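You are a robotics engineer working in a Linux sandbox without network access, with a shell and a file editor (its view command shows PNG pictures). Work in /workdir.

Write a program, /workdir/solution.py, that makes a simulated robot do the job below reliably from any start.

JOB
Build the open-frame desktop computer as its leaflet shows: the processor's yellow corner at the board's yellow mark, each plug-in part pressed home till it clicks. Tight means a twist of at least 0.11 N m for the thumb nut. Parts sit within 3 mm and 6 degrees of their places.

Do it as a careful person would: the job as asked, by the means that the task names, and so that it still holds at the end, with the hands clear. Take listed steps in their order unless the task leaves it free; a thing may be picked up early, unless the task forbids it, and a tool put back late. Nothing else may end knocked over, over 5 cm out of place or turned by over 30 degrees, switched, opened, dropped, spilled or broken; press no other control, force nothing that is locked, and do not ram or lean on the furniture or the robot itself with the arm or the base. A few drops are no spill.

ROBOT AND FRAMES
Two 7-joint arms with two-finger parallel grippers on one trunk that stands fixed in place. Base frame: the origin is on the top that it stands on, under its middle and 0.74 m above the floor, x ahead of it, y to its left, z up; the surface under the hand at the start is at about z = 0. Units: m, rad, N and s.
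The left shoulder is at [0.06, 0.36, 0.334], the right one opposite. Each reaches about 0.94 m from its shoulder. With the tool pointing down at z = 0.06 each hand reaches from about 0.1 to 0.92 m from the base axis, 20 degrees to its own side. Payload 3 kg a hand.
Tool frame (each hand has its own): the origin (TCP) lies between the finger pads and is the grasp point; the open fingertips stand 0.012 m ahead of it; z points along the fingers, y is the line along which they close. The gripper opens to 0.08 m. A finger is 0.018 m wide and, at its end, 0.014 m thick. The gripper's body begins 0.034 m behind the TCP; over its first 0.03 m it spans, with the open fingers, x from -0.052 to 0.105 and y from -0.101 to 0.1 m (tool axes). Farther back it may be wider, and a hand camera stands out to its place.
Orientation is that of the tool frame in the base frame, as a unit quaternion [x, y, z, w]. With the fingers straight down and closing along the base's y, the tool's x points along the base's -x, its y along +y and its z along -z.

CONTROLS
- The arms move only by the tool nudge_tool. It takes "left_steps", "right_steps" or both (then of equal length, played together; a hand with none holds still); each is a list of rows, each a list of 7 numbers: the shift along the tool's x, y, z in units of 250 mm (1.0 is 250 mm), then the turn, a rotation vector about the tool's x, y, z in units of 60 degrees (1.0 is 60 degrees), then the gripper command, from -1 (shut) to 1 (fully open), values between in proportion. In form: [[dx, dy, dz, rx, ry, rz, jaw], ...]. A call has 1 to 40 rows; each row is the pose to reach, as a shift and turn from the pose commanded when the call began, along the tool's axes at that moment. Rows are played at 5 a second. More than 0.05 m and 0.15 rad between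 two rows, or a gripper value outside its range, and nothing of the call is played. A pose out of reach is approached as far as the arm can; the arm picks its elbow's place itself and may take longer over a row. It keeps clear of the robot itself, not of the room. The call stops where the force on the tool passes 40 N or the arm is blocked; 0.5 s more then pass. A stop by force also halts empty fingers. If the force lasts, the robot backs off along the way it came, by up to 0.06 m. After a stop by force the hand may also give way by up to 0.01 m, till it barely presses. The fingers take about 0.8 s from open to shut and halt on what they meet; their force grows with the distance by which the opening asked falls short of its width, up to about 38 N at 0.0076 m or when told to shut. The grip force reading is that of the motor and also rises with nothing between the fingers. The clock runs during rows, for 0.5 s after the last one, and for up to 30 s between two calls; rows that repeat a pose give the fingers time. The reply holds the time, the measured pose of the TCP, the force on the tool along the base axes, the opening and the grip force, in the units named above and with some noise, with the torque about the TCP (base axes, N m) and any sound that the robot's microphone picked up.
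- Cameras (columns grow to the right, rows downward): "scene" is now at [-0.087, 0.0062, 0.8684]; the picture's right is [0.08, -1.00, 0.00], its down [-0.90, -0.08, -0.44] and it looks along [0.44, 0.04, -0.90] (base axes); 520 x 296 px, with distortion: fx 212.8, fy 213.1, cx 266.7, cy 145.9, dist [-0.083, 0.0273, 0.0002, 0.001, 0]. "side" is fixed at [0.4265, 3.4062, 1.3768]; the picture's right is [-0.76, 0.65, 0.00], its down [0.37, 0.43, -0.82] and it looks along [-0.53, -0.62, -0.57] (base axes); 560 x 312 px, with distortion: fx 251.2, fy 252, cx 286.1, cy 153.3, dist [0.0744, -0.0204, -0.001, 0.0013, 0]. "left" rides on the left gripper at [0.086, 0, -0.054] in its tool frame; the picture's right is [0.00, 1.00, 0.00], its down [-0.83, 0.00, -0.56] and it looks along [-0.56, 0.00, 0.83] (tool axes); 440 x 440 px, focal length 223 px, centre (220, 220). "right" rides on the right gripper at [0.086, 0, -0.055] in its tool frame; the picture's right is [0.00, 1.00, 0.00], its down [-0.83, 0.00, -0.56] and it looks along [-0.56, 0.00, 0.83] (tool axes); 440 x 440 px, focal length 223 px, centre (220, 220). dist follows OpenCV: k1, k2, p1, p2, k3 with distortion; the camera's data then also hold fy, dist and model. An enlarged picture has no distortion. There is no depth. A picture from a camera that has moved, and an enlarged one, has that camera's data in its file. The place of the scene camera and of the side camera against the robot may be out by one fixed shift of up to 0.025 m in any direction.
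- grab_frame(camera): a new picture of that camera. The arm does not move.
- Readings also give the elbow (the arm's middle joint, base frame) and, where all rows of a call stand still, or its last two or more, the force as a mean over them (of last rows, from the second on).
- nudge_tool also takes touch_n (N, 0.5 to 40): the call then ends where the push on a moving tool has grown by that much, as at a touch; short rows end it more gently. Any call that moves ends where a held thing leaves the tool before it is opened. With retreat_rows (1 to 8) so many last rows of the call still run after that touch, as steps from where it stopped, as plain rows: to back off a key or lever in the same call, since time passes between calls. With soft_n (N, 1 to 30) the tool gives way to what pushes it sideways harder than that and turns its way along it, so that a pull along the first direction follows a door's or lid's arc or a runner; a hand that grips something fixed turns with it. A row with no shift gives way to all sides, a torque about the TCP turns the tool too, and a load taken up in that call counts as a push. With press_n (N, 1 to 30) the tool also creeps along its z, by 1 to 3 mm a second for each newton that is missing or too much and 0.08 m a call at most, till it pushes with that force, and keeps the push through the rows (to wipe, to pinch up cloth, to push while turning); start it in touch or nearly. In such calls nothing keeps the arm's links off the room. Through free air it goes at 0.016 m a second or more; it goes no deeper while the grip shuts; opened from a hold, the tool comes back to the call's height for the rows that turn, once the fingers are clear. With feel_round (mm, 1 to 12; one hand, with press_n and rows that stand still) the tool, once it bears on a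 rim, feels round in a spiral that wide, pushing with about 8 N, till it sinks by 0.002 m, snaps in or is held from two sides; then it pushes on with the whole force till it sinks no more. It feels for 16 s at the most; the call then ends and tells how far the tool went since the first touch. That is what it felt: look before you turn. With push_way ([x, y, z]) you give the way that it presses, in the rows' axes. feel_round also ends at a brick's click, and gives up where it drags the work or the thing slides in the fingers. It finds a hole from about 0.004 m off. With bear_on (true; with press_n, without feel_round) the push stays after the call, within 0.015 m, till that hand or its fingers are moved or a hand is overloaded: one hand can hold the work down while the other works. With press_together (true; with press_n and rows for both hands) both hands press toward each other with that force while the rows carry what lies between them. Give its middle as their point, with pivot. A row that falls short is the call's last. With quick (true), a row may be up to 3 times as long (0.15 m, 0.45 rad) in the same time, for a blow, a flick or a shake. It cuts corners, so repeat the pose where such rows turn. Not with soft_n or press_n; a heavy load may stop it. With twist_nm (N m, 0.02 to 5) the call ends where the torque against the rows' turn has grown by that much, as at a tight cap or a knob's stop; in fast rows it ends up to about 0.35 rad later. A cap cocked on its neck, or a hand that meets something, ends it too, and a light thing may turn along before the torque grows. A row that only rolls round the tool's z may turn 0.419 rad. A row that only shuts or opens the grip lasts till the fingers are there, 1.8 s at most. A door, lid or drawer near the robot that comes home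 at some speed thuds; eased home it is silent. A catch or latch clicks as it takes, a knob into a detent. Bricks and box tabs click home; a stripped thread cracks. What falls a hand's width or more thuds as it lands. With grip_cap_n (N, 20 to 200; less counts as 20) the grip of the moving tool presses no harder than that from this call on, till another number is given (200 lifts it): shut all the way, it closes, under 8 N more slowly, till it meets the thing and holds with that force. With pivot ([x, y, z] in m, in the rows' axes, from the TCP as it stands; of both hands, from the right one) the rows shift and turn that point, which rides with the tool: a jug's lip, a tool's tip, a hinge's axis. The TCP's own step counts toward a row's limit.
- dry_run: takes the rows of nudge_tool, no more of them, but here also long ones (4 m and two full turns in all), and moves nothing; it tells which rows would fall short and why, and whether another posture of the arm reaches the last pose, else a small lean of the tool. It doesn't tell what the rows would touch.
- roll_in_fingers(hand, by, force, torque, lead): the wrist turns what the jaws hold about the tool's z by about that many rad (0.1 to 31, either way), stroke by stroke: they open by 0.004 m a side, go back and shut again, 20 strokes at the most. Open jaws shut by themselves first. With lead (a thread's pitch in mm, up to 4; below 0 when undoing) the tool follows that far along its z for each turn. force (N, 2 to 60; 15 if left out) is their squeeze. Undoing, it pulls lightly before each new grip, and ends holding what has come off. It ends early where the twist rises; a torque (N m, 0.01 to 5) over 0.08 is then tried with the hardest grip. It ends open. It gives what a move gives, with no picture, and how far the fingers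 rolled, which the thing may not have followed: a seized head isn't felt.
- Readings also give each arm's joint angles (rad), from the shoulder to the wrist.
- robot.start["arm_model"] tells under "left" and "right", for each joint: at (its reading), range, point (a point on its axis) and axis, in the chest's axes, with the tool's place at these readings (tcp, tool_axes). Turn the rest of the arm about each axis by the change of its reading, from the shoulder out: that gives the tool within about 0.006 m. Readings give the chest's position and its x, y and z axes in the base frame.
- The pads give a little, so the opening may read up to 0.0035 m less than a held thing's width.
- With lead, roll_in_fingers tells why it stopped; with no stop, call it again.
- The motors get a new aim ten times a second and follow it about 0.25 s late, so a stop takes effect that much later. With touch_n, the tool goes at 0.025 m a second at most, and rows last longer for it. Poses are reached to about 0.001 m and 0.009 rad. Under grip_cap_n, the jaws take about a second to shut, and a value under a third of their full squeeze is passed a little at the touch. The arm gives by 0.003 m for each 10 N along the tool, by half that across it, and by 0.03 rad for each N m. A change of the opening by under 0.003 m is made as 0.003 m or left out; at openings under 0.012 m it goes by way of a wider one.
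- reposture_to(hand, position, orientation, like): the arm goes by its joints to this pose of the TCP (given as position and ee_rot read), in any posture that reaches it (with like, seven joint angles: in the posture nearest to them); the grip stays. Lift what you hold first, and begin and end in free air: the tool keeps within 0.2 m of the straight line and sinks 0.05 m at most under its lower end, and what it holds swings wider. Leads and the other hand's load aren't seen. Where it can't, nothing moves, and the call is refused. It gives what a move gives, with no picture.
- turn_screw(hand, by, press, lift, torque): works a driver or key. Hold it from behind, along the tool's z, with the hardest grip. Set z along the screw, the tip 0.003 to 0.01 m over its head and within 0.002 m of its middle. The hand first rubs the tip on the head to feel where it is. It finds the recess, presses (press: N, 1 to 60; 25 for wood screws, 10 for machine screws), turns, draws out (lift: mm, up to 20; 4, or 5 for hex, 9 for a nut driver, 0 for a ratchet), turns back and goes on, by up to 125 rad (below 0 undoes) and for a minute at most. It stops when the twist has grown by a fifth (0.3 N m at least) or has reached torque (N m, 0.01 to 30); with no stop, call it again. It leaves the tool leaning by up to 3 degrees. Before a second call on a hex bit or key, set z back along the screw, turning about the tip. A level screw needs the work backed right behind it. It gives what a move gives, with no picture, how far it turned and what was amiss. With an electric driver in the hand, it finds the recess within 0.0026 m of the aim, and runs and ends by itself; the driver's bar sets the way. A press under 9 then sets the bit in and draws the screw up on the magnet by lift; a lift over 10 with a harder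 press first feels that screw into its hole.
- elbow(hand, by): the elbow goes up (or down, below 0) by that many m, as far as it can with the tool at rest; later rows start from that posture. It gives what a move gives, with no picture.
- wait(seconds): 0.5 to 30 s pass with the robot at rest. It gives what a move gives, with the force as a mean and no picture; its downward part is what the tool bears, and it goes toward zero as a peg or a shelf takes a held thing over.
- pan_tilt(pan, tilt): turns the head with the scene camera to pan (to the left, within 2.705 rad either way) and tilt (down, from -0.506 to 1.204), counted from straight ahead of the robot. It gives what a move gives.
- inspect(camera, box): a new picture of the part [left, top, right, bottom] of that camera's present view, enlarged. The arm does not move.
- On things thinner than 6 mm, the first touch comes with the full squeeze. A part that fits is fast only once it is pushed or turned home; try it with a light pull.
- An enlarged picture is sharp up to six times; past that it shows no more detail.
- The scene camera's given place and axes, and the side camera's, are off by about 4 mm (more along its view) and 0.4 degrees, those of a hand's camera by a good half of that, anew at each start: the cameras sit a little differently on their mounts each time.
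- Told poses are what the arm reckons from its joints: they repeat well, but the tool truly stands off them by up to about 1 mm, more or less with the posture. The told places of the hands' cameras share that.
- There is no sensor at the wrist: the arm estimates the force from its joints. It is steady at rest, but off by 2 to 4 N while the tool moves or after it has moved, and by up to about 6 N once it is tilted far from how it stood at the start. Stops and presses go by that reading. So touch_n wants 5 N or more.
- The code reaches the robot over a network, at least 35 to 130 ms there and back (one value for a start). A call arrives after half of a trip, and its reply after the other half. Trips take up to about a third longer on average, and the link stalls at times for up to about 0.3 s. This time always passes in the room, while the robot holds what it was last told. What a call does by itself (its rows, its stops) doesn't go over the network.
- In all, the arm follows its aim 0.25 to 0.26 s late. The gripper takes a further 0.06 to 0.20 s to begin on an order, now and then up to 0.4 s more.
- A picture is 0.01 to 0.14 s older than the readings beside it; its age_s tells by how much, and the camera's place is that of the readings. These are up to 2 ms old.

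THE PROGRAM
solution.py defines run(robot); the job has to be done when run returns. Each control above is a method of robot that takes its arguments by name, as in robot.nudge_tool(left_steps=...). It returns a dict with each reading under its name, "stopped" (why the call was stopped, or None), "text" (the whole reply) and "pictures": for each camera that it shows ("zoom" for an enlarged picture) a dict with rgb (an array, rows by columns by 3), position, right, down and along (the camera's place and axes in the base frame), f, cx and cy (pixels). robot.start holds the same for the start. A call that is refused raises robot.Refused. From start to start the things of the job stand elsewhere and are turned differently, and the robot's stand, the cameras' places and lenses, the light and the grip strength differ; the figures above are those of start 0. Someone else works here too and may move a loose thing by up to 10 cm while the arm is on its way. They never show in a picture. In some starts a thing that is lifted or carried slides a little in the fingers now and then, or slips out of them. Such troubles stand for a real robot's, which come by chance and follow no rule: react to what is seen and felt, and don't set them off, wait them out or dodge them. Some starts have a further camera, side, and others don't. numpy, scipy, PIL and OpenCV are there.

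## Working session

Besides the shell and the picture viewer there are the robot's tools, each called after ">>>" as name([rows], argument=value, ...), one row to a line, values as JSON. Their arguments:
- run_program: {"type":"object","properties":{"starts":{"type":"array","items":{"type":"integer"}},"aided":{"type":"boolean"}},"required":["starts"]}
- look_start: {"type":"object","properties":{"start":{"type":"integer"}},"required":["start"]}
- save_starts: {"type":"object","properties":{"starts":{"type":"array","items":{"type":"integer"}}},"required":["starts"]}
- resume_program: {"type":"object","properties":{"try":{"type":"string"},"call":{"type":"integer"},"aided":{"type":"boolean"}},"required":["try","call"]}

Start 0 reads:
t: 0.0
left_position: [0.5072, 0.4404, 0.2551]
left_ee_rot: [0.0, 1.0, -0.001, 0.001]
left_contact_force: [0.0, 0.0, 0.0]
left_moment: [0.0, 0.0, 0.0]
left_grip_width: 0.0799
left_finger_force: 0.0
left_joint angles: [-0.182, -0.175, 0.003, 2.484, 0.003, 0.831, -0.182]
left_elbow: [0.0861, 0.3649, 0.6602]
right_position: [0.5986, -0.1309, 0.3236]
right_ee_rot: [0.001, 1.0, 0.0, -0.001]
right_contact_force: [0.0, 0.0, 0.0]
right_moment: [0.0, 0.0, 0.0]
right_grip_width: 0.0799
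right_finger_force: 0.0
right_joint angles: [0.325, 0.12, 0.08, 1.939, -0.01, 1.084, 0.41]
right_elbow: [0.1712, -0.316, 0.638]
chest position: [0.0, 0.0, 0.3341]
chest axes: [[1.0, 0.0, 0.0], [0.0, 1.0, 0.0], [0.0, 0.0, 1.0]]
head pan, tilt: [0.084, 1.117]
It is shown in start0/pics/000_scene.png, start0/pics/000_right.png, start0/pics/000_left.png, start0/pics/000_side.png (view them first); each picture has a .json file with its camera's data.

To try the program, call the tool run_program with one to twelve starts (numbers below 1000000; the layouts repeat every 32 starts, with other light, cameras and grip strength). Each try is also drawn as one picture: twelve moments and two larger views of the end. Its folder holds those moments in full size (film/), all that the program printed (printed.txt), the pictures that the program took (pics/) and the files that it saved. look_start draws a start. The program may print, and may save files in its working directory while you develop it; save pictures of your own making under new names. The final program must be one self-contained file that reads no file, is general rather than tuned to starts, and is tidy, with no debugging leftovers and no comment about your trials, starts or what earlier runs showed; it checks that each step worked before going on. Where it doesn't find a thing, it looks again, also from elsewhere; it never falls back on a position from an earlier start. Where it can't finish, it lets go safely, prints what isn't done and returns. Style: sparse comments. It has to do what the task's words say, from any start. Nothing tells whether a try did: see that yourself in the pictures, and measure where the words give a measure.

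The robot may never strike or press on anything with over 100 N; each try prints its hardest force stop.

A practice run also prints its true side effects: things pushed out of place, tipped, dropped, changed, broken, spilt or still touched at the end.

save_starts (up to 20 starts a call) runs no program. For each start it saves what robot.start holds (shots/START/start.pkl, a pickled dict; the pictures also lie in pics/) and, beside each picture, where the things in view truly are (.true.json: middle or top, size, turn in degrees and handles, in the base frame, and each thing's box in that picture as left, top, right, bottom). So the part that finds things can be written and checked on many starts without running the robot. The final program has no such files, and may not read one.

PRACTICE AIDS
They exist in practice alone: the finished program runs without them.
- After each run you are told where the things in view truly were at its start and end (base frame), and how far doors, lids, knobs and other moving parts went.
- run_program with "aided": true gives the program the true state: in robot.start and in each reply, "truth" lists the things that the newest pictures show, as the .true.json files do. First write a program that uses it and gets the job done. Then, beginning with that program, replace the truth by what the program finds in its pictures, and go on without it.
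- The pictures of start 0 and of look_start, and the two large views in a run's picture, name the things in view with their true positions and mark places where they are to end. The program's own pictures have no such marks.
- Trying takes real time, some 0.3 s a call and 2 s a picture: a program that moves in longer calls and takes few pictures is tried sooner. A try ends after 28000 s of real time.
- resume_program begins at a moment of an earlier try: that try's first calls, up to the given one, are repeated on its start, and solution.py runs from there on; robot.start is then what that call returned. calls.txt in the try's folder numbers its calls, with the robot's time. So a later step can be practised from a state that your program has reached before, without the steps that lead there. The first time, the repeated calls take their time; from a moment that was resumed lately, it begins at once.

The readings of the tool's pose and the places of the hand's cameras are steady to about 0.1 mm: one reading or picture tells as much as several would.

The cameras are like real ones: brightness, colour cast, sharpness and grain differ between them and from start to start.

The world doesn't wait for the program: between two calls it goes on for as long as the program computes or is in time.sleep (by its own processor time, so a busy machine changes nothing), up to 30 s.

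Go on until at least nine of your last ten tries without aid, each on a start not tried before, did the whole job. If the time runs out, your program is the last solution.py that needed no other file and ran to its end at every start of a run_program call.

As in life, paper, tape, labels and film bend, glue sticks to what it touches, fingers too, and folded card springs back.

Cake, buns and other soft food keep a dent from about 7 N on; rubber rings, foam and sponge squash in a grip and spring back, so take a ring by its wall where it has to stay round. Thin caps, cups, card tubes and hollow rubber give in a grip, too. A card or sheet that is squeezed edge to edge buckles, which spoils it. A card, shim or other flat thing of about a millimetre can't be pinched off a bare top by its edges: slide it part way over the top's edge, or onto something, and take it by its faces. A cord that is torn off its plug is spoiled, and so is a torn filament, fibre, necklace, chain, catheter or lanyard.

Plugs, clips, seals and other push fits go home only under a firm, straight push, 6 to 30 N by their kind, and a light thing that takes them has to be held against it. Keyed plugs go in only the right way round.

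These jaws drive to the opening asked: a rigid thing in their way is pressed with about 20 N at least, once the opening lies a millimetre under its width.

```bash
cd /workdir; ls -laR . | head -50; nproc; free -g; python3 -c "import sys, numpy, scipy, cv2, PIL; print(sys.version, numpy.__version__, scipy.__version__, cv2.__version__, PIL.__version__)"; pip list 2>/dev/null
```

```text
.:
total 16
drwxr-xr-x  4 agent agent 4096 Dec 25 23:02 .
drwxr-xr-x 22 root  root  4096 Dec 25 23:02 ..
drwxr-xr-x  2 agent agent 4096 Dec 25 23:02 pics
drwxr-xr-x  3 agent agent 4096 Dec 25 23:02 start0

./pics:
total 8
drwxr-xr-x 2 agent agent 4096 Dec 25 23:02 .
drwxr-xr-x 4 agent agent 4096 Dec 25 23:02 ..

./start0:
total 12
drwxr-xr-x 3 agent agent 4096 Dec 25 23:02 .
drwxr-xr-x 4 agent agent 4096 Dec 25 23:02 ..
drwxr-xr-x 2 agent agent 4096 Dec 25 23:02 pics

./start0/pics:
total 1036
drwxr-xr-x 2 agent agent   4096 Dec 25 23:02 .
drwxr-xr-x 3 agent agent   4096 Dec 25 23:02 ..
-rw-r--r-- 1 agent agent    197 Jan  1  1970 000_left.json
-rw-r--r-- 1 agent agent 236220 Jan  1  1970 000_left.png
-rw-r--r-- 1 agent agent    196 Jan  1  1970 000_right.json
-rw-r--r-- 1 agent agent 274612 Jan  1  1970 000_right.png
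-rw-r--r-- 1 agent agent    274 Jan  1  1970 000_scene.json
-rw-r--r-- 1 agent agent 214550 Jan  1  1970 000_scene.png
-rw-r--r-- 1 agent agent    275 Jan  1  1970 000_side.json
-rw-r--r-- 1 agent agent 301437 Jan  1  1970 000_side.png
2
               total        used        free      shared  buff/cache   available
Mem:               3           0           3           0           0           3
Swap:              0           0           0
3.13.15 (main, Aug  5 2026, 12:25:43) [GCC 15.3.0] 2.3.5 1.16.1 4.12.0 12.3.0
```

View /workdir/start0/pics/000_scene.png

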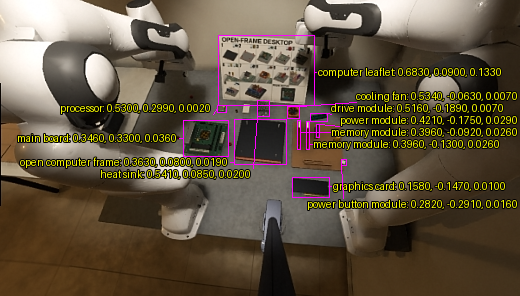

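View /workdir/start0/pics/000_right.png

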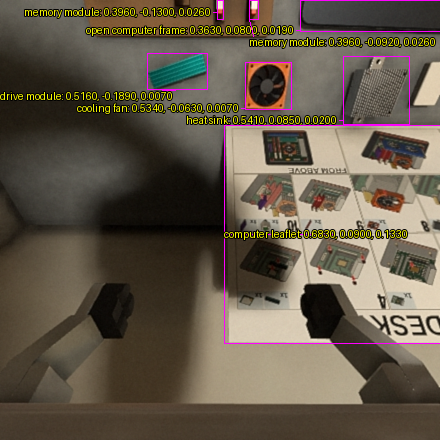

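View /workdir/start0/pics/000_left.png

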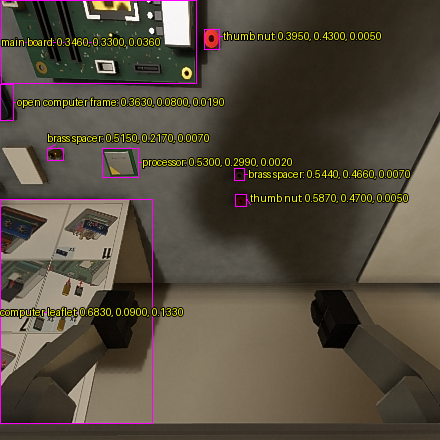

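View /workdir/start0/pics/000_side.png

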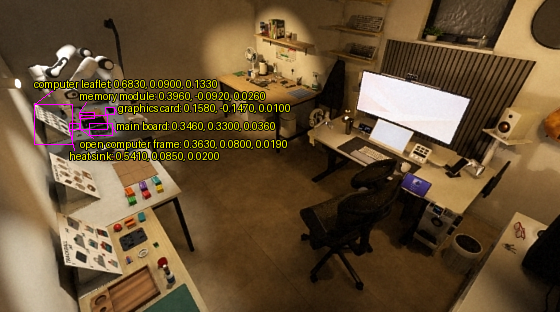

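>>> save_starts(starts=[0,1,2,3,4,5,6,7,8,9,10,11,12,13,14,15])

```text
shots/0: start.pkl, pics/000_scene.true.json, pics/000_right.true.json, pics/000_left.true.json, pics/000_side.true.json
shots/1: start.pkl, pics/000_scene.true.json, pics/000_right.true.json, pics/000_left.true.json, pics/000_side.true.json
shots/2: start.pkl, pics/000_scene.true.json, pics/000_right.true.json, pics/000_left.true.json, pics/000_side.true.json
shots/3: start.pkl, pics/000_scene.true.json, pics/000_right.true.json, pics/000_left.true.json, pics/000_side.true.json
shots/4: start.pkl, pics/000_scene.true.json, pics/000_right.true.json, pics/000_left.true.json, pics/000_side.true.json
shots/5: start.pkl, pics/000_scene.true.json, pics/000_right.true.json, pics/000_left.true.json
shots/6: start.pkl, pics/000_scene.true.json, pics/000_right.true.json, pics/000_left.true.json, pics/000_side.true.json
shots/7: start.pkl, pics/000_scene.true.json, pics/000_right.true.json, pics/000_left.true.json, pics/000_side.true.json
shots/8: start.pkl, pics/000_scene.true.json, pics/000_right.true.json, pics/000_left.true.json, pics/000_side.true.json
shots/9: start.pkl, pics/000_scene.true.json, pics/000_right.true.json, pics/000_left.true.json, pics/000_side.true.json
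shots/10: start.pkl, pics/000_scene.true.json, pics/000_right.true.json, pics/000_left.true.json
shots/11: start.pkl, pics/000_scene.true.json, pics/000_right.true.json, pics/000_left.true.json, pics/000_side.true.json
shots/12: start.pkl, pics/000_scene.true.json, pics/000_right.true.json, pics/000_left.true.json
shots/13: start.pkl, pics/000_scene.true.json, pics/000_right.true.json, pics/000_left.true.json, pics/000_side.true.json
shots/14: start.pkl, pics/000_scene.true.json, pics/000_right.true.json, pics/000_left.true.json, pics/000_side.true.json
shots/15: start.pkl, pics/000_scene.true.json, pics/000_right.true.json, pics/000_left.true.json, pics/000_side.true.json
```

```bash
cd /workdir; cat start0/pics/*.json; cat > solution.py <<'E'
import numpy as np
def run(robot):
    print({k:(v if k not in('pictures',) else list(v)) for k,v in robot.start.items()})
    print([m for m in dir(robot) if not m.startswith('__')])
    r=robot.inspect(camera='scene', box=[210,25,325,110])
    print(r['text'])
    print({k:(v.shape if k=='rgb' else v) for k,v in r['pictures']['zoom'].items()})
    for b in ([215,30,270,72],[265,30,320,72],[215,66,270,108],[265,66,320,108],[170,95,260,165],[230,95,320,175],[280,95,360,205],[160,80,360,220]):
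        robot.inspect(camera='scene', box=b)
E
```

```text
{"position": [0.4207, 0.4405, 0.3096], "right": [-0.0015, 1.0, -0.0038], "down": [0.8268, 0.0034, 0.5625], "along": [0.5625, -0.0023, -0.8268], "f": 223.0, "cx": 220.0, "cy": 220.0, "age_s": 0.035}{"position": [0.5131, -0.1307, 0.3781], "right": [0.0001, 1.0, -0.0008], "down": [0.8287, 0.0003, 0.5597], "along": [0.5597, -0.0007, -0.8287], "f": 223.0, "cx": 220.0, "cy": 220.0, "age_s": 0.03}{"position": [-0.087, 0.0062, 0.8684], "right": [0.0842, -0.9964, 0.0], "down": [-0.8959, -0.0757, -0.4377], "along": [0.4361, 0.0369, -0.8991], "f": 212.8, "cx": 266.7, "cy": 145.9, "fy": 213.1, "dist": [-0.083, 0.0273, 0.0002, 0.001, 0], "model": "radial", "age_s": 0.039}{"position": [0.4265, 3.4062, 1.3768], "right": [-0.7596, 0.6503, 0.0], "down": [0.3706, 0.4328, -0.8218], "along": [-0.5344, -0.6243, -0.5698], "f": 251.2, "cx": 286.1, "cy": 153.3, "fy": 252.0, "dist": [0.0744, -0.0204, -0.001, 0.0013, 0], "model": "radial", "age_s": 0.09}
```

>>> run_program(starts=[0], aided=true)

```text
start 0: the program ran to its end; ended at 1 s after 9 calls; force stops 0; side effects: none; picture: runs/002_start0/film.png
truly, at the start (base frame, m): open computer frame middle [0.363, 0.08, 0.019], turned -91.0 degrees; main board middle [0.346, 0.33, 0.036], turned -92.0 degrees; brass spacer middle [0.515, 0.217, 0.007], turned 65.0 degrees; brass spacer middle [0.544, 0.466, 0.007], turned 140.0 degrees; processor middle [0.53, 0.299, 0.002], turned 92.0 degrees; thumb nut middle [0.395, 0.43, 0.005], turned 117.0 degrees; thumb nut middle [0.587, 0.47, 0.005], turned 130.0 degrees; memory module middle [0.396, -0.092, 0.026], turned -90.0 degrees; memory module middle [0.396, -0.13, 0.026], turned -90.0 degrees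; graphics card middle [0.158, -0.147, 0.01], turned 89.0 degrees; power module middle [0.421, -0.175, 0.029], turned -90.0 degrees; power button module middle [0.282, -0.291, 0.016], turned -79.0 degrees; drive module middle [0.516, -0.189, 0.007], turned -74.0 degrees; heat sink middle [0.541, 0.085, 0.02], turned -90.0 degrees; cooling fan middle [0.534, -0.063, 0.007], turned -91.0 degrees; computer leaflet middle [0.683, 0.09, 0.133], turned -90.0 degrees
truly, at the end (base frame, m): open computer frame middle [0.363, 0.08, 0.019], turned -91.0 degrees; main board middle [0.346, 0.33, 0.036], turned -92.0 degrees; brass spacer middle [0.515, 0.217, 0.007], turned 65.0 degrees; brass spacer middle [0.187, 0.148, 0.007], turned 103.0 degrees; brass spacer middle [0.544, 0.466, 0.007], turned 140.0 degrees; brass spacer middle [0.187, 0.211, 0.007], turned -172.0 degrees; processor middle [0.53, 0.299, 0.002], turned 92.0 degrees; thumb nut middle [0.343, 0.473, 0.005], turned -25.0 degrees; thumb nut middle [0.395, 0.43, 0.005], turned 117.0 degrees; thumb nut middle [0.587, 0.47, 0.005], turned 130.0 degrees; thumb nut middle [0.331, 0.22, 0.005], turned -1.0 degrees; memory module middle [0.396, -0.092, 0.026], turned -90.0 degrees; memory module middle [0.396, -0.13, 0.026], turned -90.0 degrees; graphics card middle [0.158, -0.147, 0.01], turned 89.0 degrees; wireless card middle [0.434, -0.265, 0.025], turned -90.0 degrees; boot stick middle [0.386, -0.265, 0.03], turned -90.0 degrees
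 0.007], 'size': [0.08, 0.02, 0.013], 'yaw': -74.0, 'tilt': 0, 'foot_top_z': [0.0, 0.013]}, {'name': 'heat sink', 'centre': [0.541, 0.085, 0.02], 'size': [0.056, 0.085, 0.04], 'yaw': -90.0, 'tilt': 0, 'foot_top_z': [0.0, 0.04]}, {'name': 'cooling fan', 'centre': [0.534, -0.063, 0.007], 'size': [0.056, 0.056, 0.014], 'yaw': -91.0, 'tilt': 0, 'foot_top_z': [0.0, 0.014]}, {'name': 'computer leaflet', 'centre': [0.683, 0.09, 0.133], 'size': [0.42, 0.193, 0.265], 'yaw': -90.0, 'tilt': 0, 'foot_top_z': [0.0, 0.265]}], 'pictures': ['scene', 'right', 'left', 'side'], 'arm_model': {'left': {'at': [-0.18221, -0.17401, 0.00349, 2.4836, 0.00401, 0.83025, -0.18099], 'range': [[-2.86234, 2.86234], [-1.72788, 1.72788], [-2.86234, 2.86234], [0.10472, 3.03687], [-2.86234, 2.86234], [-0.57596, 3.12414], [-3.64774, 2.07694]], 'point': [[0.06, 0.36, 0.0], [0.06, 0.36, 0.0], [0.0062, 0.3501, 0.3113], [0.0862, 0.3645, 0.3255], [0.4202, 0.425, 0.1279], [0.4202, 0.425, 0.1279], [0.5069, 0.4406, 0.0211]], 'axis': [[0.0, 0.0, -1.0], [-0.1812, 0.9834, 0.0], [0.1703, 0.0314, -0.9849], [-0.1777, 0.9841, 0.0006], [-0.7274, -0.1318, 0.6734], [-0.1805, 0.9836, -0.0024], [-0.0021, 0.0021, 1.0]], 'slides': [False, False, False, False, False, False, False], 'tcp': [0.5072, 0.4404, -0.0789], 'tool_axes': [[-1.0, -0.0004, -0.0021], [-0.0004, 1.0, -0.0021], [0.0021, -0.0021, -1.0]]}, 'right': {'at': [0.32481, 0.12025, 0.08011, 1.93906, -0.0096, 1.08385, 0.40998], 'range': [[-2.86234, 2.86234], [-1.72788, 1.72788], [-2.86234, 2.86234], [0.10472, 3.03687], [-2.86234, 2.86234], [-0.57596, 3.12414], [-3.64774, 2.07694]], 'point': [[0.06, -0.36, 0.0], [0.06, -0.36, 0.0], [0.0959, -0.3479, 0.3138], [0.1712, -0.3156, 0.3039], [0.5182, -0.166, 0.1966], [0.5182, -0.166, 0.1966], [0.5988, -0.131, 0.0895]], 'axis': [[0.0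, 0.0, 1.0], [-0.3191, 0.9477, 0.0], [0.1137, 0.0383, 0.9928], [-0.3933, 0.9193, 0.0096], [0.8102, 0.3515, -0.469], [-0.3975, 0.9176, 0.0011], [-0.0015, 0.0005, -1.0]], 'slides': [False, False, False, False, False, False, False], 'tcp': [0.5986, -0.1309, -0.0105], 'tool_axes': [[-1.0, 0.0011, 0.0015], [0.0011, 1.0, 0.0005], [-0.0015, 0.0005, -1.0]]}}}
['Refused', '_answer', '_n', 'start']
3.33 times; it has an f, cx and cy of its own
{'position': array([-0.087 ,  0.0062,  0.8684]), 'right': array([ 0.0842, -0.9964,  0.    ]), 'down': array([-0.8959, -0.0757, -0.4377]), 'along': array([ 0.4361,  0.0368, -0.8991]), 'f': 709.4, 'cx': 257.6, 'cy': 415.0, 'age_s': 0.022, 'rgb': (295, 520, 3)}
```

```bash
cd /workdir; ls -R runs | head -80; cat runs/002_start0/printed.txt | head -c 7000; cat runs/002_start0/calls.txt; cat shots/0/pics/000_scene.true.json
```

```text
runs:
002_start0

runs/002_start0:
calls.txt
film
film.png
pics
printed.txt
solution.py

runs/002_start0/film:
00_0s.png
01_0s.png
02_0s.png
03_0s.png
04_0s.png
05_0s.png
06_1s.png
07_1s.png
08_1s.png
09_1s.png
10_1s.png
11_1s.png

runs/002_start0/pics:
000_left.json
000_left.png
000_right.json
000_right.png
000_scene.json
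000_scene.png
000_side.json
000_side.png
001_zoom.json
001_zoom.png
002_zoom.json
002_zoom.png
003_zoom.json
003_zoom.png
004_zoom.json
004_zoom.png
005_zoom.json
005_zoom.png
006_zoom.json
006_zoom.png
007_zoom.json
007_zoom.png
008_zoom.json
008_zoom.png
009_zoom.json
009_zoom.png
{'stopped': None, 'text': 't: 0.0\nleft_position: [0.5072, 0.4404, 0.2551]\nleft_ee_rot: [0.0, 1.0, -0.001, 0.001]\nleft_contact_force: [0.0, 0.0, 0.0]\nleft_moment: [0.0, 0.0, 0.0]\nleft_grip_width: 0.0799\nleft_finger_force: 0.0\nleft_joint angles: [-0.182, -0.175, 0.003, 2.484, 0.003, 0.831, -0.182]\nleft_elbow: [0.0861, 0.3649, 0.6602]\nright_position: [0.5986, -0.1309, 0.3236]\nright_ee_rot: [0.001, 1.0, 0.0, -0.001]\nright_contact_force: [0.0, 0.0, 0.0]\nright_moment: [0.0, 0.0, 0.0]\nright_grip_width: 0.0799\nright_finger_force: 0.0\nright_joint angles: [0.325, 0.12, 0.08, 1.939, -0.01, 1.084, 0.41]\nright_elbow: [0.1712, -0.316, 0.638]\nchest position: [0.0, 0.0, 0.3341]\nchest axes: [[1.0, 0.0, 0.0], [0.0, 1.0, 0.0], [0.0, 0.0, 1.0]]\nhead pan, tilt: [0.084, 1.117]', 't': 0.0, 'left_position': [0.5072, 0.4404, 0.2551], 'left_ee_rot': [0.0, 1.0, -0.001, 0.001], 'left_contact_force': [0.0, 0.0, 0.0], 'left_moment': [0.0, 0.0, 0.0], 'left_grip_width': 0.0799, 'left_finger_force': 0.0, 'left_joint angles': [-0.182, -0.175, 0.003, 2.484, 0.003, 0.831, -0.182], 'left_elbow': [0.0861, 0.3649, 0.6602], 'right_position': [0.5986, -0.1309, 0.3236], 'right_ee_rot': [0.001, 1.0, 0.0, -0.001], 'right_contact_force': [0.0, 0.0, 0.0], 'right_moment': [0.0, 0.0, 0.0], 'right_grip_width': 0.0799, 'right_finger_force': 0.0, 'right_joint angles': [0.325, 0.12, 0.08, 1.939, -0.01, 1.084, 0.41], 'right_elbow': [0.1712, -0.316, 0.638], 'chest position': [0.0, 0.0, 0.3341], 'chest axes': [[1.0, 0.0, 0.0],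 [0.0, 1.0, 0.0], [0.0, 0.0, 1.0]], 'head pan, tilt': [0.084, 1.117], 'truth': [{'name': 'open computer frame', 'centre': [0.363, 0.08, 0.019], 'size': [0.215, 0.215, 0.038], 'yaw': -91.0, 'tilt': 0, 'foot_top_z': [0.0, 0.038]}, {'name': 'main board', 'centre': [0.346, 0.33, 0.036], 'size': [0.17, 0.17, 0.033], 'yaw': -92.0, 'tilt': 0, 'foot_top_z': [0.02, 0.053]}, {'name': 'brass spacer', 'centre': [0.515, 0.217, 0.007], 'size': [0.012, 0.012, 0.014], 'yaw': 65.0, 'tilt': 0, 'foot_top_z': [0.0, 0.014]}, {'name': 'brass spacer', 'centre': [0.544, 0.466, 0.007], 'size': [0.012, 0.012, 0.014], 'yaw': 140.0, 'tilt': 0, 'foot_top_z': [0.0, 0.014]}, {'name': 'processor', 'centre': [0.53, 0.299, 0.002], 'size': [0.04, 0.04, 0.005], 'yaw': 92.0, 'tilt': 0, 'foot_top_z': [0.0, 0.005]}, {'name': 'thumb nut', 'centre': [0.395, 0.43, 0.005], 'size': [0.016, 0.016, 0.01], 'yaw': 117.0, 'tilt': 0, 'foot_top_z': [0.0, 0.01]}, {'name': 'thumb nut', 'centre': [0.587, 0.47, 0.005], 'size': [0.016, 0.016, 0.01], 'yaw': 130.0, 'tilt': 0, 'foot_top_z': [0.0, 0.01]}, {'name': 'memory module', 'centre': [0.396, -0.092, 0.026], 'size': [0.006, 0.133, 0.034], 'yaw': -90.0, 'tilt': 0, 'foot_top_z': [0.009, 0.043]}, {'name': 'memory module', 'centre': [0.396, -0.13, 0.026], 'size': [0.006, 0.133, 0.034], 'yaw': -90.0, 'tilt': 0, 'foot_top_z': [0.009, 0.043]}, {'name': 'graphics card', 'centre': [0.158, -0.147, 0.01], 'size': [0.152, 0.019, 0.07], 'yaw': 89.0, 'tilt': 90, 'foot_top_z': [0.0, 0.019]}, {'name': 'power module', 'centre': [0.421, -0.175, 0.029], 'size': [0.009, 0.05, 0.04], 'yaw': -90.0, 'tilt': 0, 'foot_top_z': [0.009, 0.049]}, {'name': 'power button module', 'centre': [0.282, -0.291, 0.016], 'size': [0.016, 0.016, 0.026], 'yaw': -79.0, 'tilt': 90, 'foot_top_z': [0.008, 0.024]}, {'name':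 'drive module', 'centre': [0.516, -0.189, 0.007], 'size': [0.08, 0.02, 0.013], 'yaw': -74.0, 'tilt': 0, 'foot_top_z': [0.0, 0.013]}, {'name': 'heat sink', 'centre': [0.541, 0.085, 0.02], 'size': [0.056, 0.085, 0.04], 'yaw': -90.0, 'tilt': 0, 'foot_top_z': [0.0, 0.04]}, {'name': 'cooling fan', 'centre': [0.534, -0.063, 0.007], 'size': [0.056, 0.056, 0.014], 'yaw': -91.0, 'tilt': 0, 'foot_top_z': [0.0, 0.014]}, {'name': 'computer leaflet', 'centre': [0.683, 0.09, 0.133], 'size': [0.42, 0.193, 0.265], 'yaw': -90.0, 'tilt': 0, 'foot_top_z': [0.0, 0.265]}], 'pictures': ['scene', 'right', 'left', 'side'], 'arm_model': {'left': {'at': [-0.18221, -0.17401, 0.00349, 2.4836, 0.00401, 0.83025, -0.18099], 'range': [[-2.86234, 2.86234], [-1.72788, 1.72788], [-2.86234, 2.86234], [0.10472, 3.03687], [-2.86234, 2.86234], [-0.57596, 3.12414], [-3.64774, 2.07694]], 'point': [[0.06, 0.36, 0.0], [0.06, 0.36, 0.0], [0.0062, 0.3501, 0.3113], [0.0862, 0.3645, 0.3255], [0.4202, 0.425, 0.1279], [0.4202, 0.425, 0.1279], [0.5069, 0.4406, 0.0211]], 'axis': [[0.0, 0.0, -1.0], [-0.1812, 0.9834, 0.0], [0.1703, 0.0314, -0.9849], [-0.1777, 0.9841, 0.0006], [-0.7274, -0.1318, 0.6734], [-0.1805, 0.9836, -0.0024], [-0.0021, 0.0021, 1.0]], 'slides': [False, False, False, False, False, False, False], 'tcp': [0.5072, 0.4404, -0.0789], 'tool_axes': [[-1.0, -0.0004, -0.0021], [-0.0004, 1.0, -0.0021], [0.0021, -0.0021, -1.0]]}, 'right': {'at': [0.32481, 0.12025, 0.08011, 1.93906, -0.0096, 1.08385, 0.40998], 'range': [[-2.86234, 2.86234], [-1.72788, 1.72788], [-2.86234, 2.86234], [0.10472, 3.03687], [-2.86234, 2.86234], [-0.57596, 3.12414], [-3.64774, 2.07694]], 'point': [[0.06, -0.36, 0.0], [0.06, -0.36, 0.0], [0.0959, -0.3479, 0.3138], [0.1712, -0.3156, 0.3039], [0.5182, -0.166, 0.1966], [0.5182, -0.166, 0.1966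], [0.5988, -0.131, 0.0895]], 'axis': [[0.0, 0.0, 1.0], [-0.3191, 0.9477, 0.0], [0.1137, 0.0383, 0.9928], [-0.3933, 0.9193, 0.0096], [0.8102, 0.3515, -0.469], [-0.3975, 0.9176, 0.0011], [-0.0015, 0.0005, -1.0]], 'slides': [False, False, False, False, False, False, False], 'tcp': [0.5986, -0.1309, -0.0105], 'tool_axes': [[-1.0, 0.0011, 0.0015], [0.0011, 1.0, 0.0005], [-0.0015, 0.0005, -1.0]]}}}
['Refused', '_answer', '_n', 'start']
3.33 times; it has an f, cx and cy of its own
{'position': array([-0.087 ,  0.0062,  0.8684]), 'right': array([ 0.0842, -0.9964,  0.    ]), 'down': array([-0.8959, -0.0757, -0.4377]), 'along': array([ 0.4361,  0.0368, -0.8991]), 'f': 709.4, 'cx': 257.6, 'cy': 415.0, 'age_s': 0.022, 'rgb': (295, 520, 3)}
1 0.1 s inspect
2 0.1 s inspect
3 0.2 s inspect
4 0.2 s inspect
5 0.3 s inspect
6 0.4 s inspect
7 0.4 s inspect
8 0.5 s inspect
9 0.6 s inspect
{"time_s": 0.0, "things": [{"name": "open computer frame", "centre": [0.363, 0.08, 0.019], "size": [0.215, 0.215, 0.038], "yaw": -91.0, "tilt": 0, "foot_top_z": [0.0, 0.038], "box": [234, 119, 286, 164]}, {"name": "main board", "centre": [0.346, 0.33, 0.036], "size": [0.17, 0.17, 0.033], "yaw": -92.0, "tilt": 0, "foot_top_z": [0.02, 0.053], "box": [183, 120, 228, 156]}, {"name": "brass spacer", "centre": [0.515, 0.217, 0.007], "size": [0.012, 0.012, 0.014], "yaw": 65.0, "tilt": 0, "foot_top_z": [0.0, 0.014]}, {"name": "brass spacer", "centre": [0.544, 0.466, 0.007], "size": [0.012, 0.012, 0.014], "yaw": 140.0, "tilt": 0, "foot_top_z": [0.0, 0.014]}, {"name": "processor", "centre": [0.53, 0.299, 0.002], "size": [0.04, 0.04, 0.005], "yaw": 92.0, "tilt": 0, "foot_top_z": [0.0, 0.005], "box": [217, 105, 226, 112]}, {"name": "thumb nut", "centre": [0.395, 0.43, 0.005], "size": [0.016, 0.016, 0.01], "yaw": 117.0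, "tilt": 0, "foot_top_z": [0.0, 0.01]}, {"name": "thumb nut", "centre": [0.587, 0.47, 0.005], "size": [0.016, 0.016, 0.01], "yaw": 130.0, "tilt": 0, "foot_top_z": [0.0, 0.01]}, {"name": "memory module", "centre": [0.396, -0.092, 0.026], "size": [0.006, 0.133, 0.034], "yaw": -90.0, "tilt": 0, "foot_top_z": [0.009, 0.043], "box": [297, 120, 300, 149]}, {"name": "memory module", "centre": [0.396, -0.13, 0.026], "size": [0.006, 0.133, 0.034], "yaw": -90.0, "tilt": 0, "foot_top_z": [0.009, 0.043], "box": [306, 121, 309, 149]}, {"name": "graphics card", "centre": [0.158, -0.147, 0.01], "size": [0.152, 0.019, 0.07], "yaw": 89.0, "tilt": 90, "foot_top_z": [0.0, 0.019], "box": [292, 177, 329, 197]}, {"name": "power module", "centre": [0.421, -0.175, 0.029], "size": [0.009, 0.05, 0.04], "yaw": -90.0, "tilt": 0, "foot_top_z": [0.009, 0.049], "box": [316, 124, 319, 137]}, {"name": "power button module", "centre": [0.282, -0.291, 0.016], "size": [0.016, 0.016, 0.026], "yaw": -79.0, "tilt": 90, "foot_top_z": [0.008, 0.024], "box": [341, 159, 346, 165]}, {"name": "drive module", "centre": [0.516, -0.189, 0.007], "size": [0.08, 0.02, 0.013], "yaw": -74.0, "tilt": 0, "foot_top_z": [0.0, 0.013], "box": [310, 113, 327, 121]}, {"name": "heat sink", "centre": [0.541, 0.085, 0.02], "size": [0.056, 0.085, 0.04], "yaw": -90.0, "tilt": 0, "foot_top_z": [0.0, 0.04], "box": [257, 100, 269, 116]}, {"name": "cooling fan", "centre": [0.534, -0.063, 0.007], "size": [0.056, 0.056, 0.014], "yaw": -91.0, "tilt": 0, "foot_top_z": [0.0, 0.014], "box": [287, 106, 299, 118]}, {"name": "computer leaflet", "centre": [0.683, 0.09, 0.133], "size": [0.42, 0.193, 0.265], "yaw": -90.0, "tilt": 0, "foot_top_z": [0.0, 0.265], "box": [218, 35, 314, 105]}]}
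```

View /workdir/runs/002_start0/film.png

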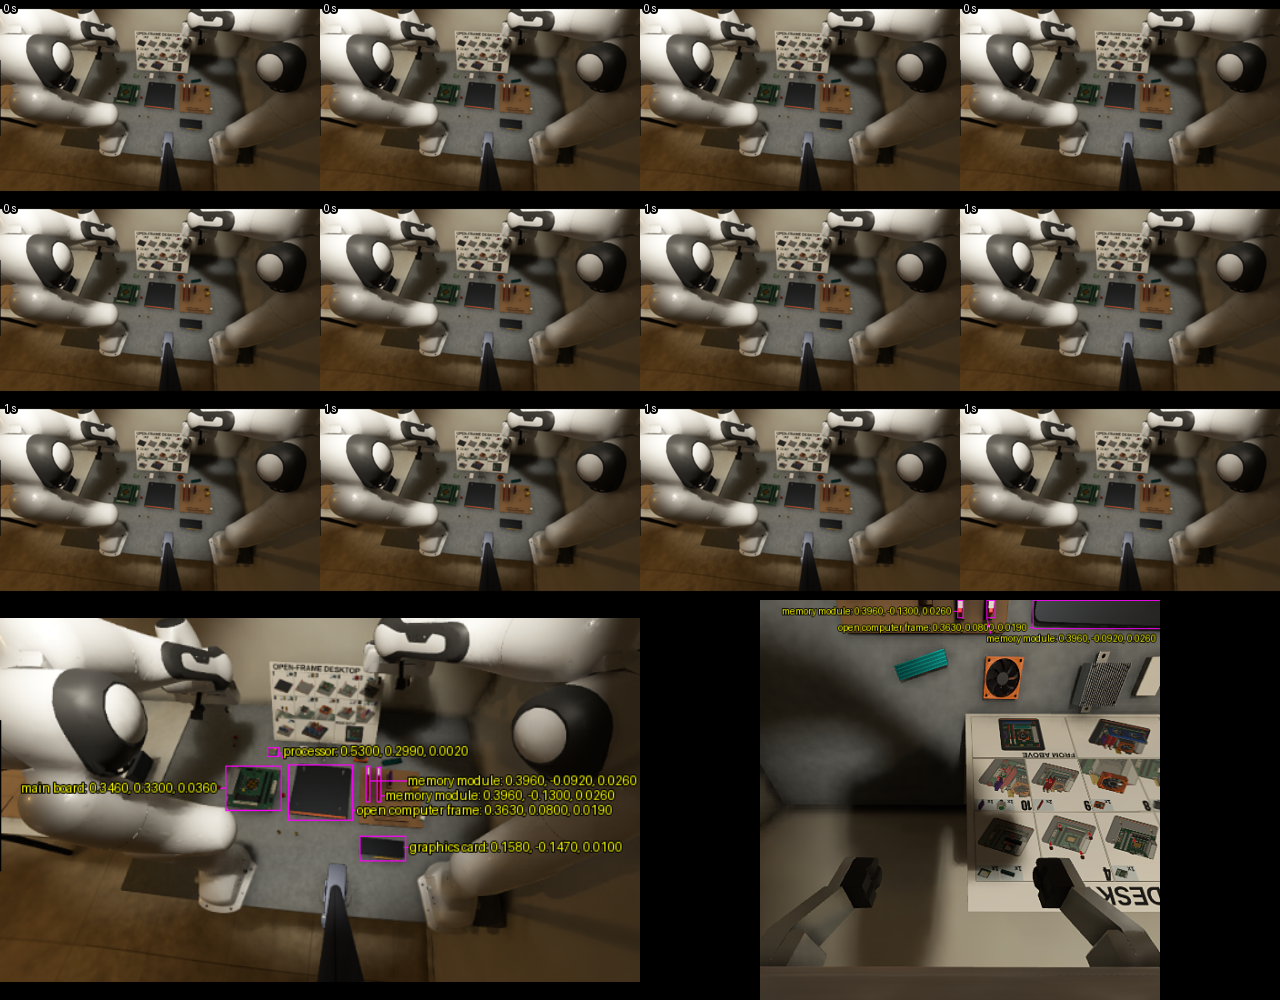

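```bash
cd /workdir; mkdir -p v; cat > mont.py <<'E'
import sys
from PIL import Image, ImageDraw
def mont(files,out,cols=2,scale=1.0,label=True):
    ims=[Image.open(f).convert('RGB') for f in files]
    if scale!=1: ims=[i.resize((int(i.width*scale),int(i.height*scale)),Image.LANCZOS) for i in ims]
    w=max(i.width for i in ims);h=max(i.height for i in ims)
    rows=(len(ims)+cols-1)//cols
    M=Image.new('RGB',(w*cols,h*rows))
    for k,i in enumerate(ims):
        if label: ImageDraw.Draw(i).text((2,2),'/'.join(files[k].split('/')[-3:]).replace('pics/','').replace('.png',''),fill=(255,255,0))
        M.paste(i,((k%cols)*w,(k//cols)*h))
    M.save(out)
if __name__=='__main__':
    mont(sys.argv[4:],sys.argv[1],int(sys.argv[2]),float(sys.argv[3]))
E
python3 mont.py v/a.png 2 1.4 runs/002_start0/pics/00[2-5]_zoom.png; python3 mont.py v/b.png 2 1.4 runs/002_start0/pics/00[6-9]_zoom.png
```

```text
(no output)
```

View /workdir/v/a.png

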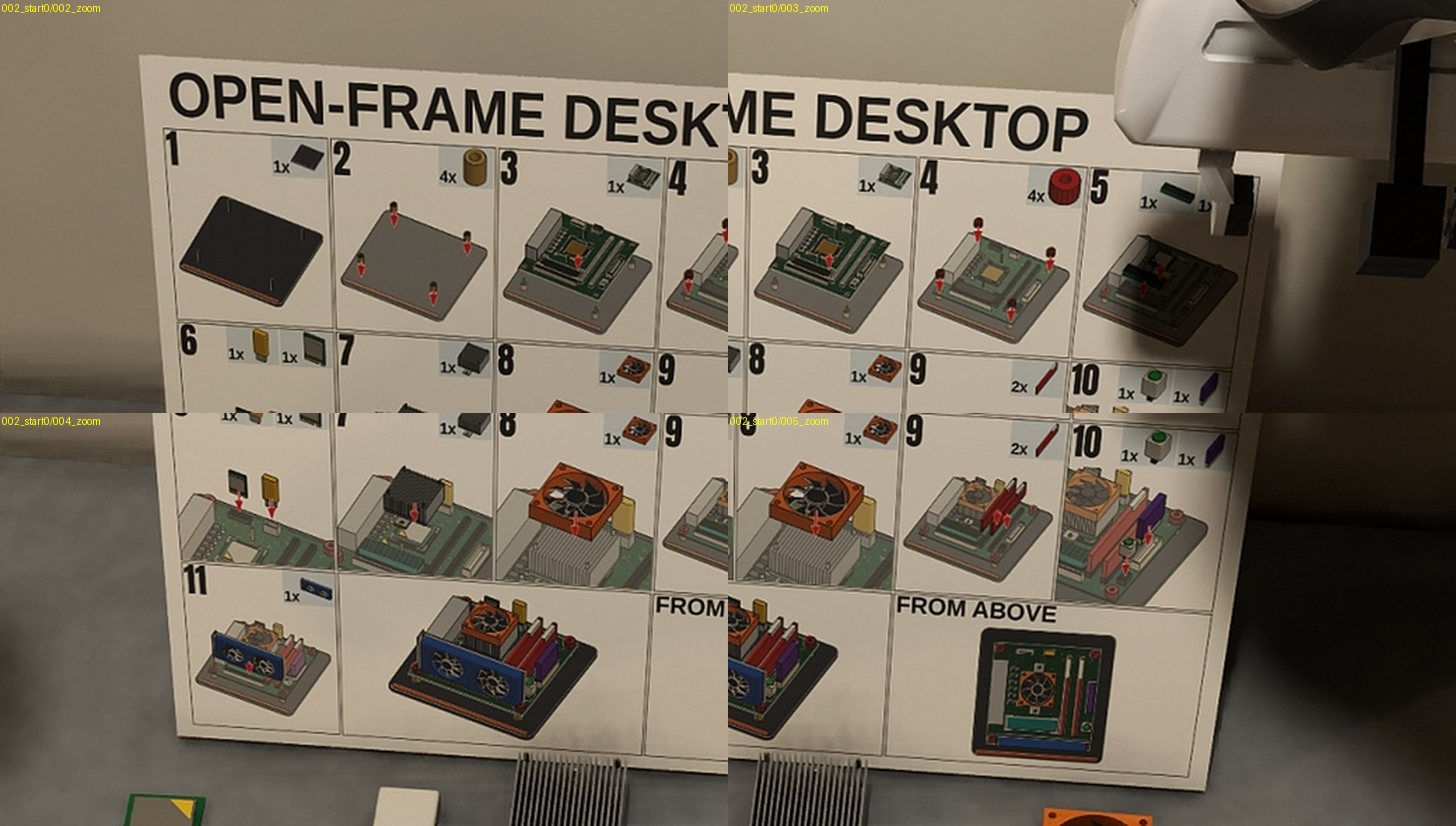

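View /workdir/v/b.png

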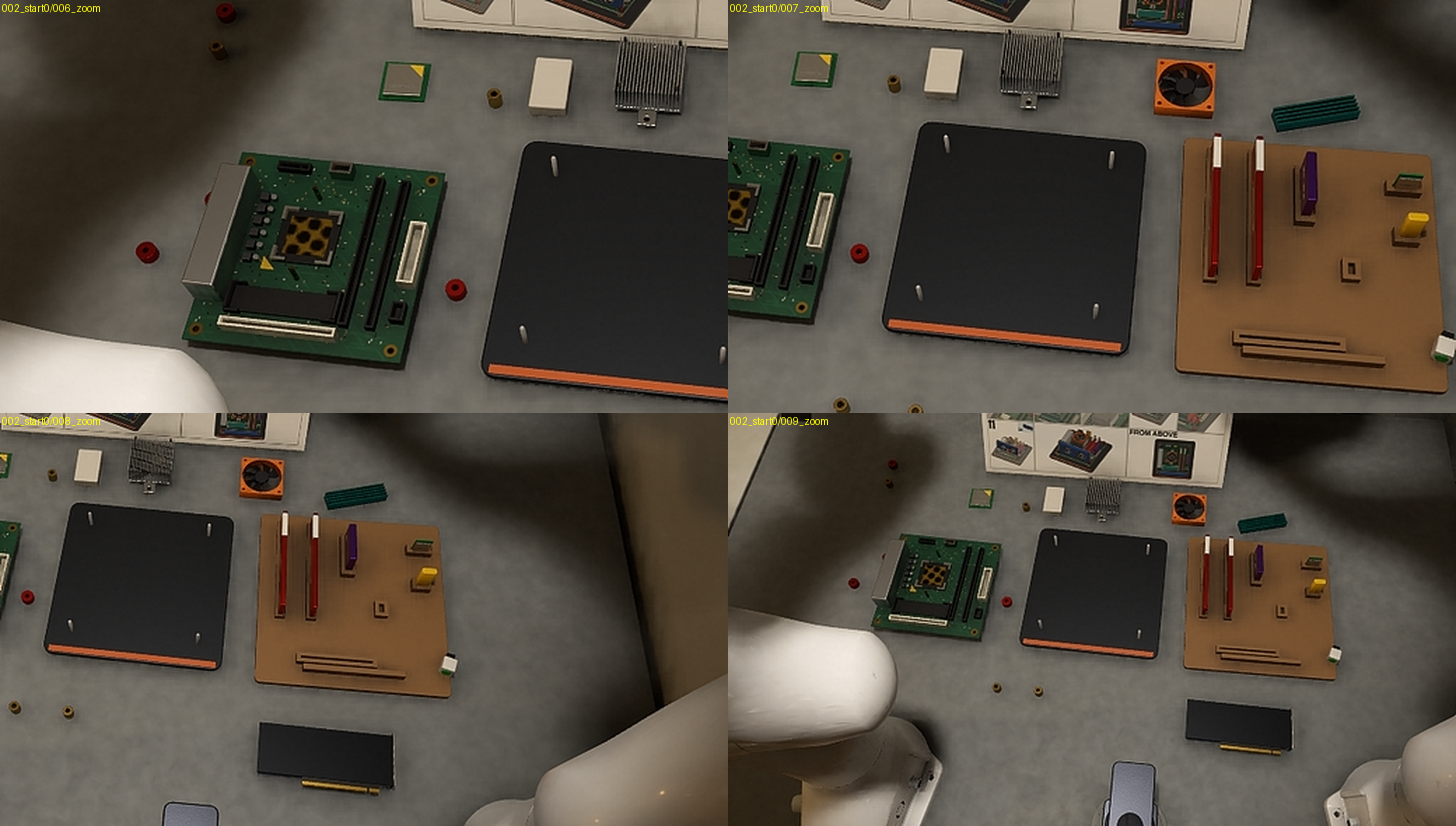

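```bash
cd /workdir; cat > tr.py <<'E'
import json,glob,sys
def truth(s):
    T={}
    for f in sorted(glob.glob(f'shots/{s}/pics/*.true.json')):
        for t in json.load(open(f))['things']:
            T[(t['name'],tuple(t['centre']))]=t
    return sorted(T.values(),key=lambda t:t['name'])
if __name__=='__main__':
  for s in sys.argv[1:]:
    print('==',s)
    for t in truth(s):
        print('  ',t['name'][:14].ljust(14),t['centre'],t['yaw'],t['tilt'],t['foot_top_z'], {k:v for k,v in t.items() if k not in ('name','centre','yaw','tilt','foot_top_z','box','size')} or '', t['size'] if s=='1' else '')
E
python3 tr.py 1 2 3 4; python3 mont.py v/a.png 3 1 shots/{0..14}/pics/000_scene.png; ls shots/1/pics
```

```text
== 1
   boot stick     [0.365, -0.466, 0.03] -87.0 0 [0.009, 0.052]  [0.018, 0.008, 0.042]
   brass spacer   [0.449, 0.104, 0.007] 180.0 0 [0.0, 0.014]  [0.012, 0.012, 0.014]
   brass spacer   [0.591, 0.228, 0.007] 123.0 0 [0.0, 0.014]  [0.012, 0.012, 0.014]
   brass spacer   [0.512, 0.227, 0.007] -122.0 0 [0.0, 0.014]  [0.012, 0.012, 0.014]
   cooling fan    [0.528, -0.212, 0.007] -80.0 0 [0.0, 0.014]  [0.056, 0.056, 0.014]
   drive module   [0.556, -0.32, 0.007] -73.0 0 [0.0, 0.013]  [0.08, 0.02, 0.013]
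   graphics card  [0.452, -0.553, 0.014] -33.0 99 [-0.001, 0.029]  [0.152, 0.019, 0.07]
   heat sink      [0.53, -0.076, 0.02] -86.0 0 [0.0, 0.04]  [0.056, 0.085, 0.04]
   main board     [0.33, 0.17, 0.036] -90.0 0 [0.02, 0.053]  [0.17, 0.17, 0.033]
   memory module  [0.365, -0.293, 0.026] -87.0 0 [0.009, 0.043]  [0.006, 0.133, 0.034]
   memory module  [0.367, -0.331, 0.026] -87.0 0 [0.009, 0.043]  [0.006, 0.133, 0.034]
   open computer  [0.353, -0.061, 0.019] -88.0 0 [0.0, 0.038]  [0.215, 0.215, 0.038]
   power button m [0.23, -0.214, 0.008] 60.0 90 [0.0, 0.016]  [0.016, 0.016, 0.026]
   power module   [0.394, -0.374, 0.029] -87.0 0 [0.009, 0.049]  [0.009, 0.05, 0.04]
   processor      [0.509, 0.148, 0.002] 168.0 0 [0.0, 0.005]  [0.04, 0.04, 0.005]
   wireless card  [0.413, -0.463, 0.025] -87.0 3 [0.009, 0.041]  [0.021, 0.004, 0.032]
== 2
   boot stick     [0.384, -0.444, 0.03] -95.0 0 [0.009, 0.052]  
   brass spacer   [0.41, 0.055, 0.007] -166.0 0 [0.0, 0.014]  
   brass spacer   [0.477, 0.009, 0.007] -150.0 0 [0.0, 0.014]  
   drive module   [0.533, -0.275, 0.007] -107.0 0 [0.0, 0.013]  
   graphics card  [0.289, -0.475, 0.017] 29.0 95 [-0.001, 0.034]  
   heat sink      [0.497, -0.149, 0.02] 111.0 0 [0.0, 0.04]  
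   main board     [0.34, 0.173, 0.036] -92.0 0 [0.02, 0.053]  
   memory module  [0.41, -0.272, 0.026] -95.0 0 [0.009, 0.043]  
   memory module  [0.407, -0.31, 0.026] -95.0 0 [0.009, 0.043]  
   open computer  [0.271, -0.052, 0.019] 86.0 0 [0.0, 0.038]  
   power button m [0.138, -0.233, 0.008] 141.0 90 [0.0, 0.016]  
   power module   [0.427, -0.357, 0.029] -95.0 0 [0.009, 0.049]  
   processor      [0.484, 0.128, 0.002] 162.0 0 [0.0, 0.005]  
   thumb nut      [0.412, -0.15, 0.005] 2.0 0 [0.0, 0.01]  
   thumb nut      [0.546, 0.249, 0.005] -82.0 0 [0.0, 0.01]  
   wireless card  [0.432, -0.448, 0.025] -95.0 3 [0.009, 0.041]  
== 3
   brass spacer   [0.445, 0.435, 0.007] 63.0 0 [0.0, 0.014]  
   card holder    [0.309, -0.272, 0.01] -88.0 0 [0.0, 0.02]  
   computer leafl [0.633, 0.04, 0.133] -90.0 0 [0.0, 0.265]  
   cooling fan    [0.481, -0.078, 0.007] -104.0 0 [0.0, 0.014]  
   drive module   [0.482, -0.18, 0.007] -110.0 0 [0.0, 0.013]  
   graphics card  [0.028, -0.186, 0.01] 154.0 90 [0.0, 0.019]  
   heat sink      [0.475, 0.041, 0.02] -88.0 0 [0.0, 0.04]  
   main board     [0.3, 0.276, 0.036] -91.0 0 [0.02, 0.053]  
   memory module  [0.34, -0.183, 0.026] -88.0 0 [0.009, 0.043]  
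   memory module  [0.342, -0.221, 0.026] -88.0 0 [0.009, 0.043]  
   open computer  [0.298, 0.05, 0.019] -87.0 0 [0.0, 0.038]  
   power module   [0.369, -0.264, 0.029] -88.0 0 [0.009, 0.049]  
   processor      [0.438, 0.289, 0.002] -105.0 0 [0.0, 0.005]  
   processor bloc [0.481, 0.12, 0.007] -90.0 0 [0.0, 0.014]  
   thumb nut      [0.572, 0.31, 0.005] 175.0 0 [0.0, 0.01]  
   thumb nut      [0.543, 0.356, 0.005] 123.0 0 [0.0, 0.01]  
== 4
   boot stick     [0.352, -0.394, 0.03] -91.0 0 [0.009, 0.052]  
   brass spacer   [0.592, 0.194, 0.007] -47.0 0 [0.0, 0.014]  
   computer leafl [0.683, -0.06, 0.133] -90.0 0 [0.0, 0.265]  
   cooling fan    [0.508, -0.228, 0.007] -61.0 0 [0.0, 0.014]  
   drive module   [0.531, -0.343, 0.007] -100.0 0 [0.0, 0.013]  
   graphics card  [0.301, -0.528, 0.01] -166.0 90 [0.0, 0.019]  
   heat sink      [0.504, -0.061, 0.02] -179.0 0 [0.0, 0.04]  
   main board     [0.353, 0.181, 0.036] -83.0 0 [0.02, 0.053]  
   memory module  [0.365, -0.221, 0.026] -91.0 0 [0.009, 0.043]  
   memory module  [0.364, -0.259, 0.026] -91.0 0 [0.009, 0.043]  
   open computer  [0.349, -0.046, 0.019] -90.0 0 [0.0, 0.038]  
   power button m [0.232, -0.382, 0.016] -35.0 90 [0.008, 0.024]  
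   power module   [0.388, -0.305, 0.029] -91.0 0 [0.009, 0.049]  
   processor      [0.511, 0.113, 0.002] -170.0 0 [0.0, 0.005]  
   thumb nut      [0.554, 0.197, 0.005] -60.0 0 [0.0, 0.01]  
   wireless card  [0.4, -0.395, 0.025] -91.0 3 [0.009, 0.041]  
000_left.json
000_left.png
000_left.true.json
000_right.json
000_right.png
000_right.true.json
000_scene.json
000_scene.png
000_scene.true.json
000_side.json
000_side.png
000_side.true.json
```

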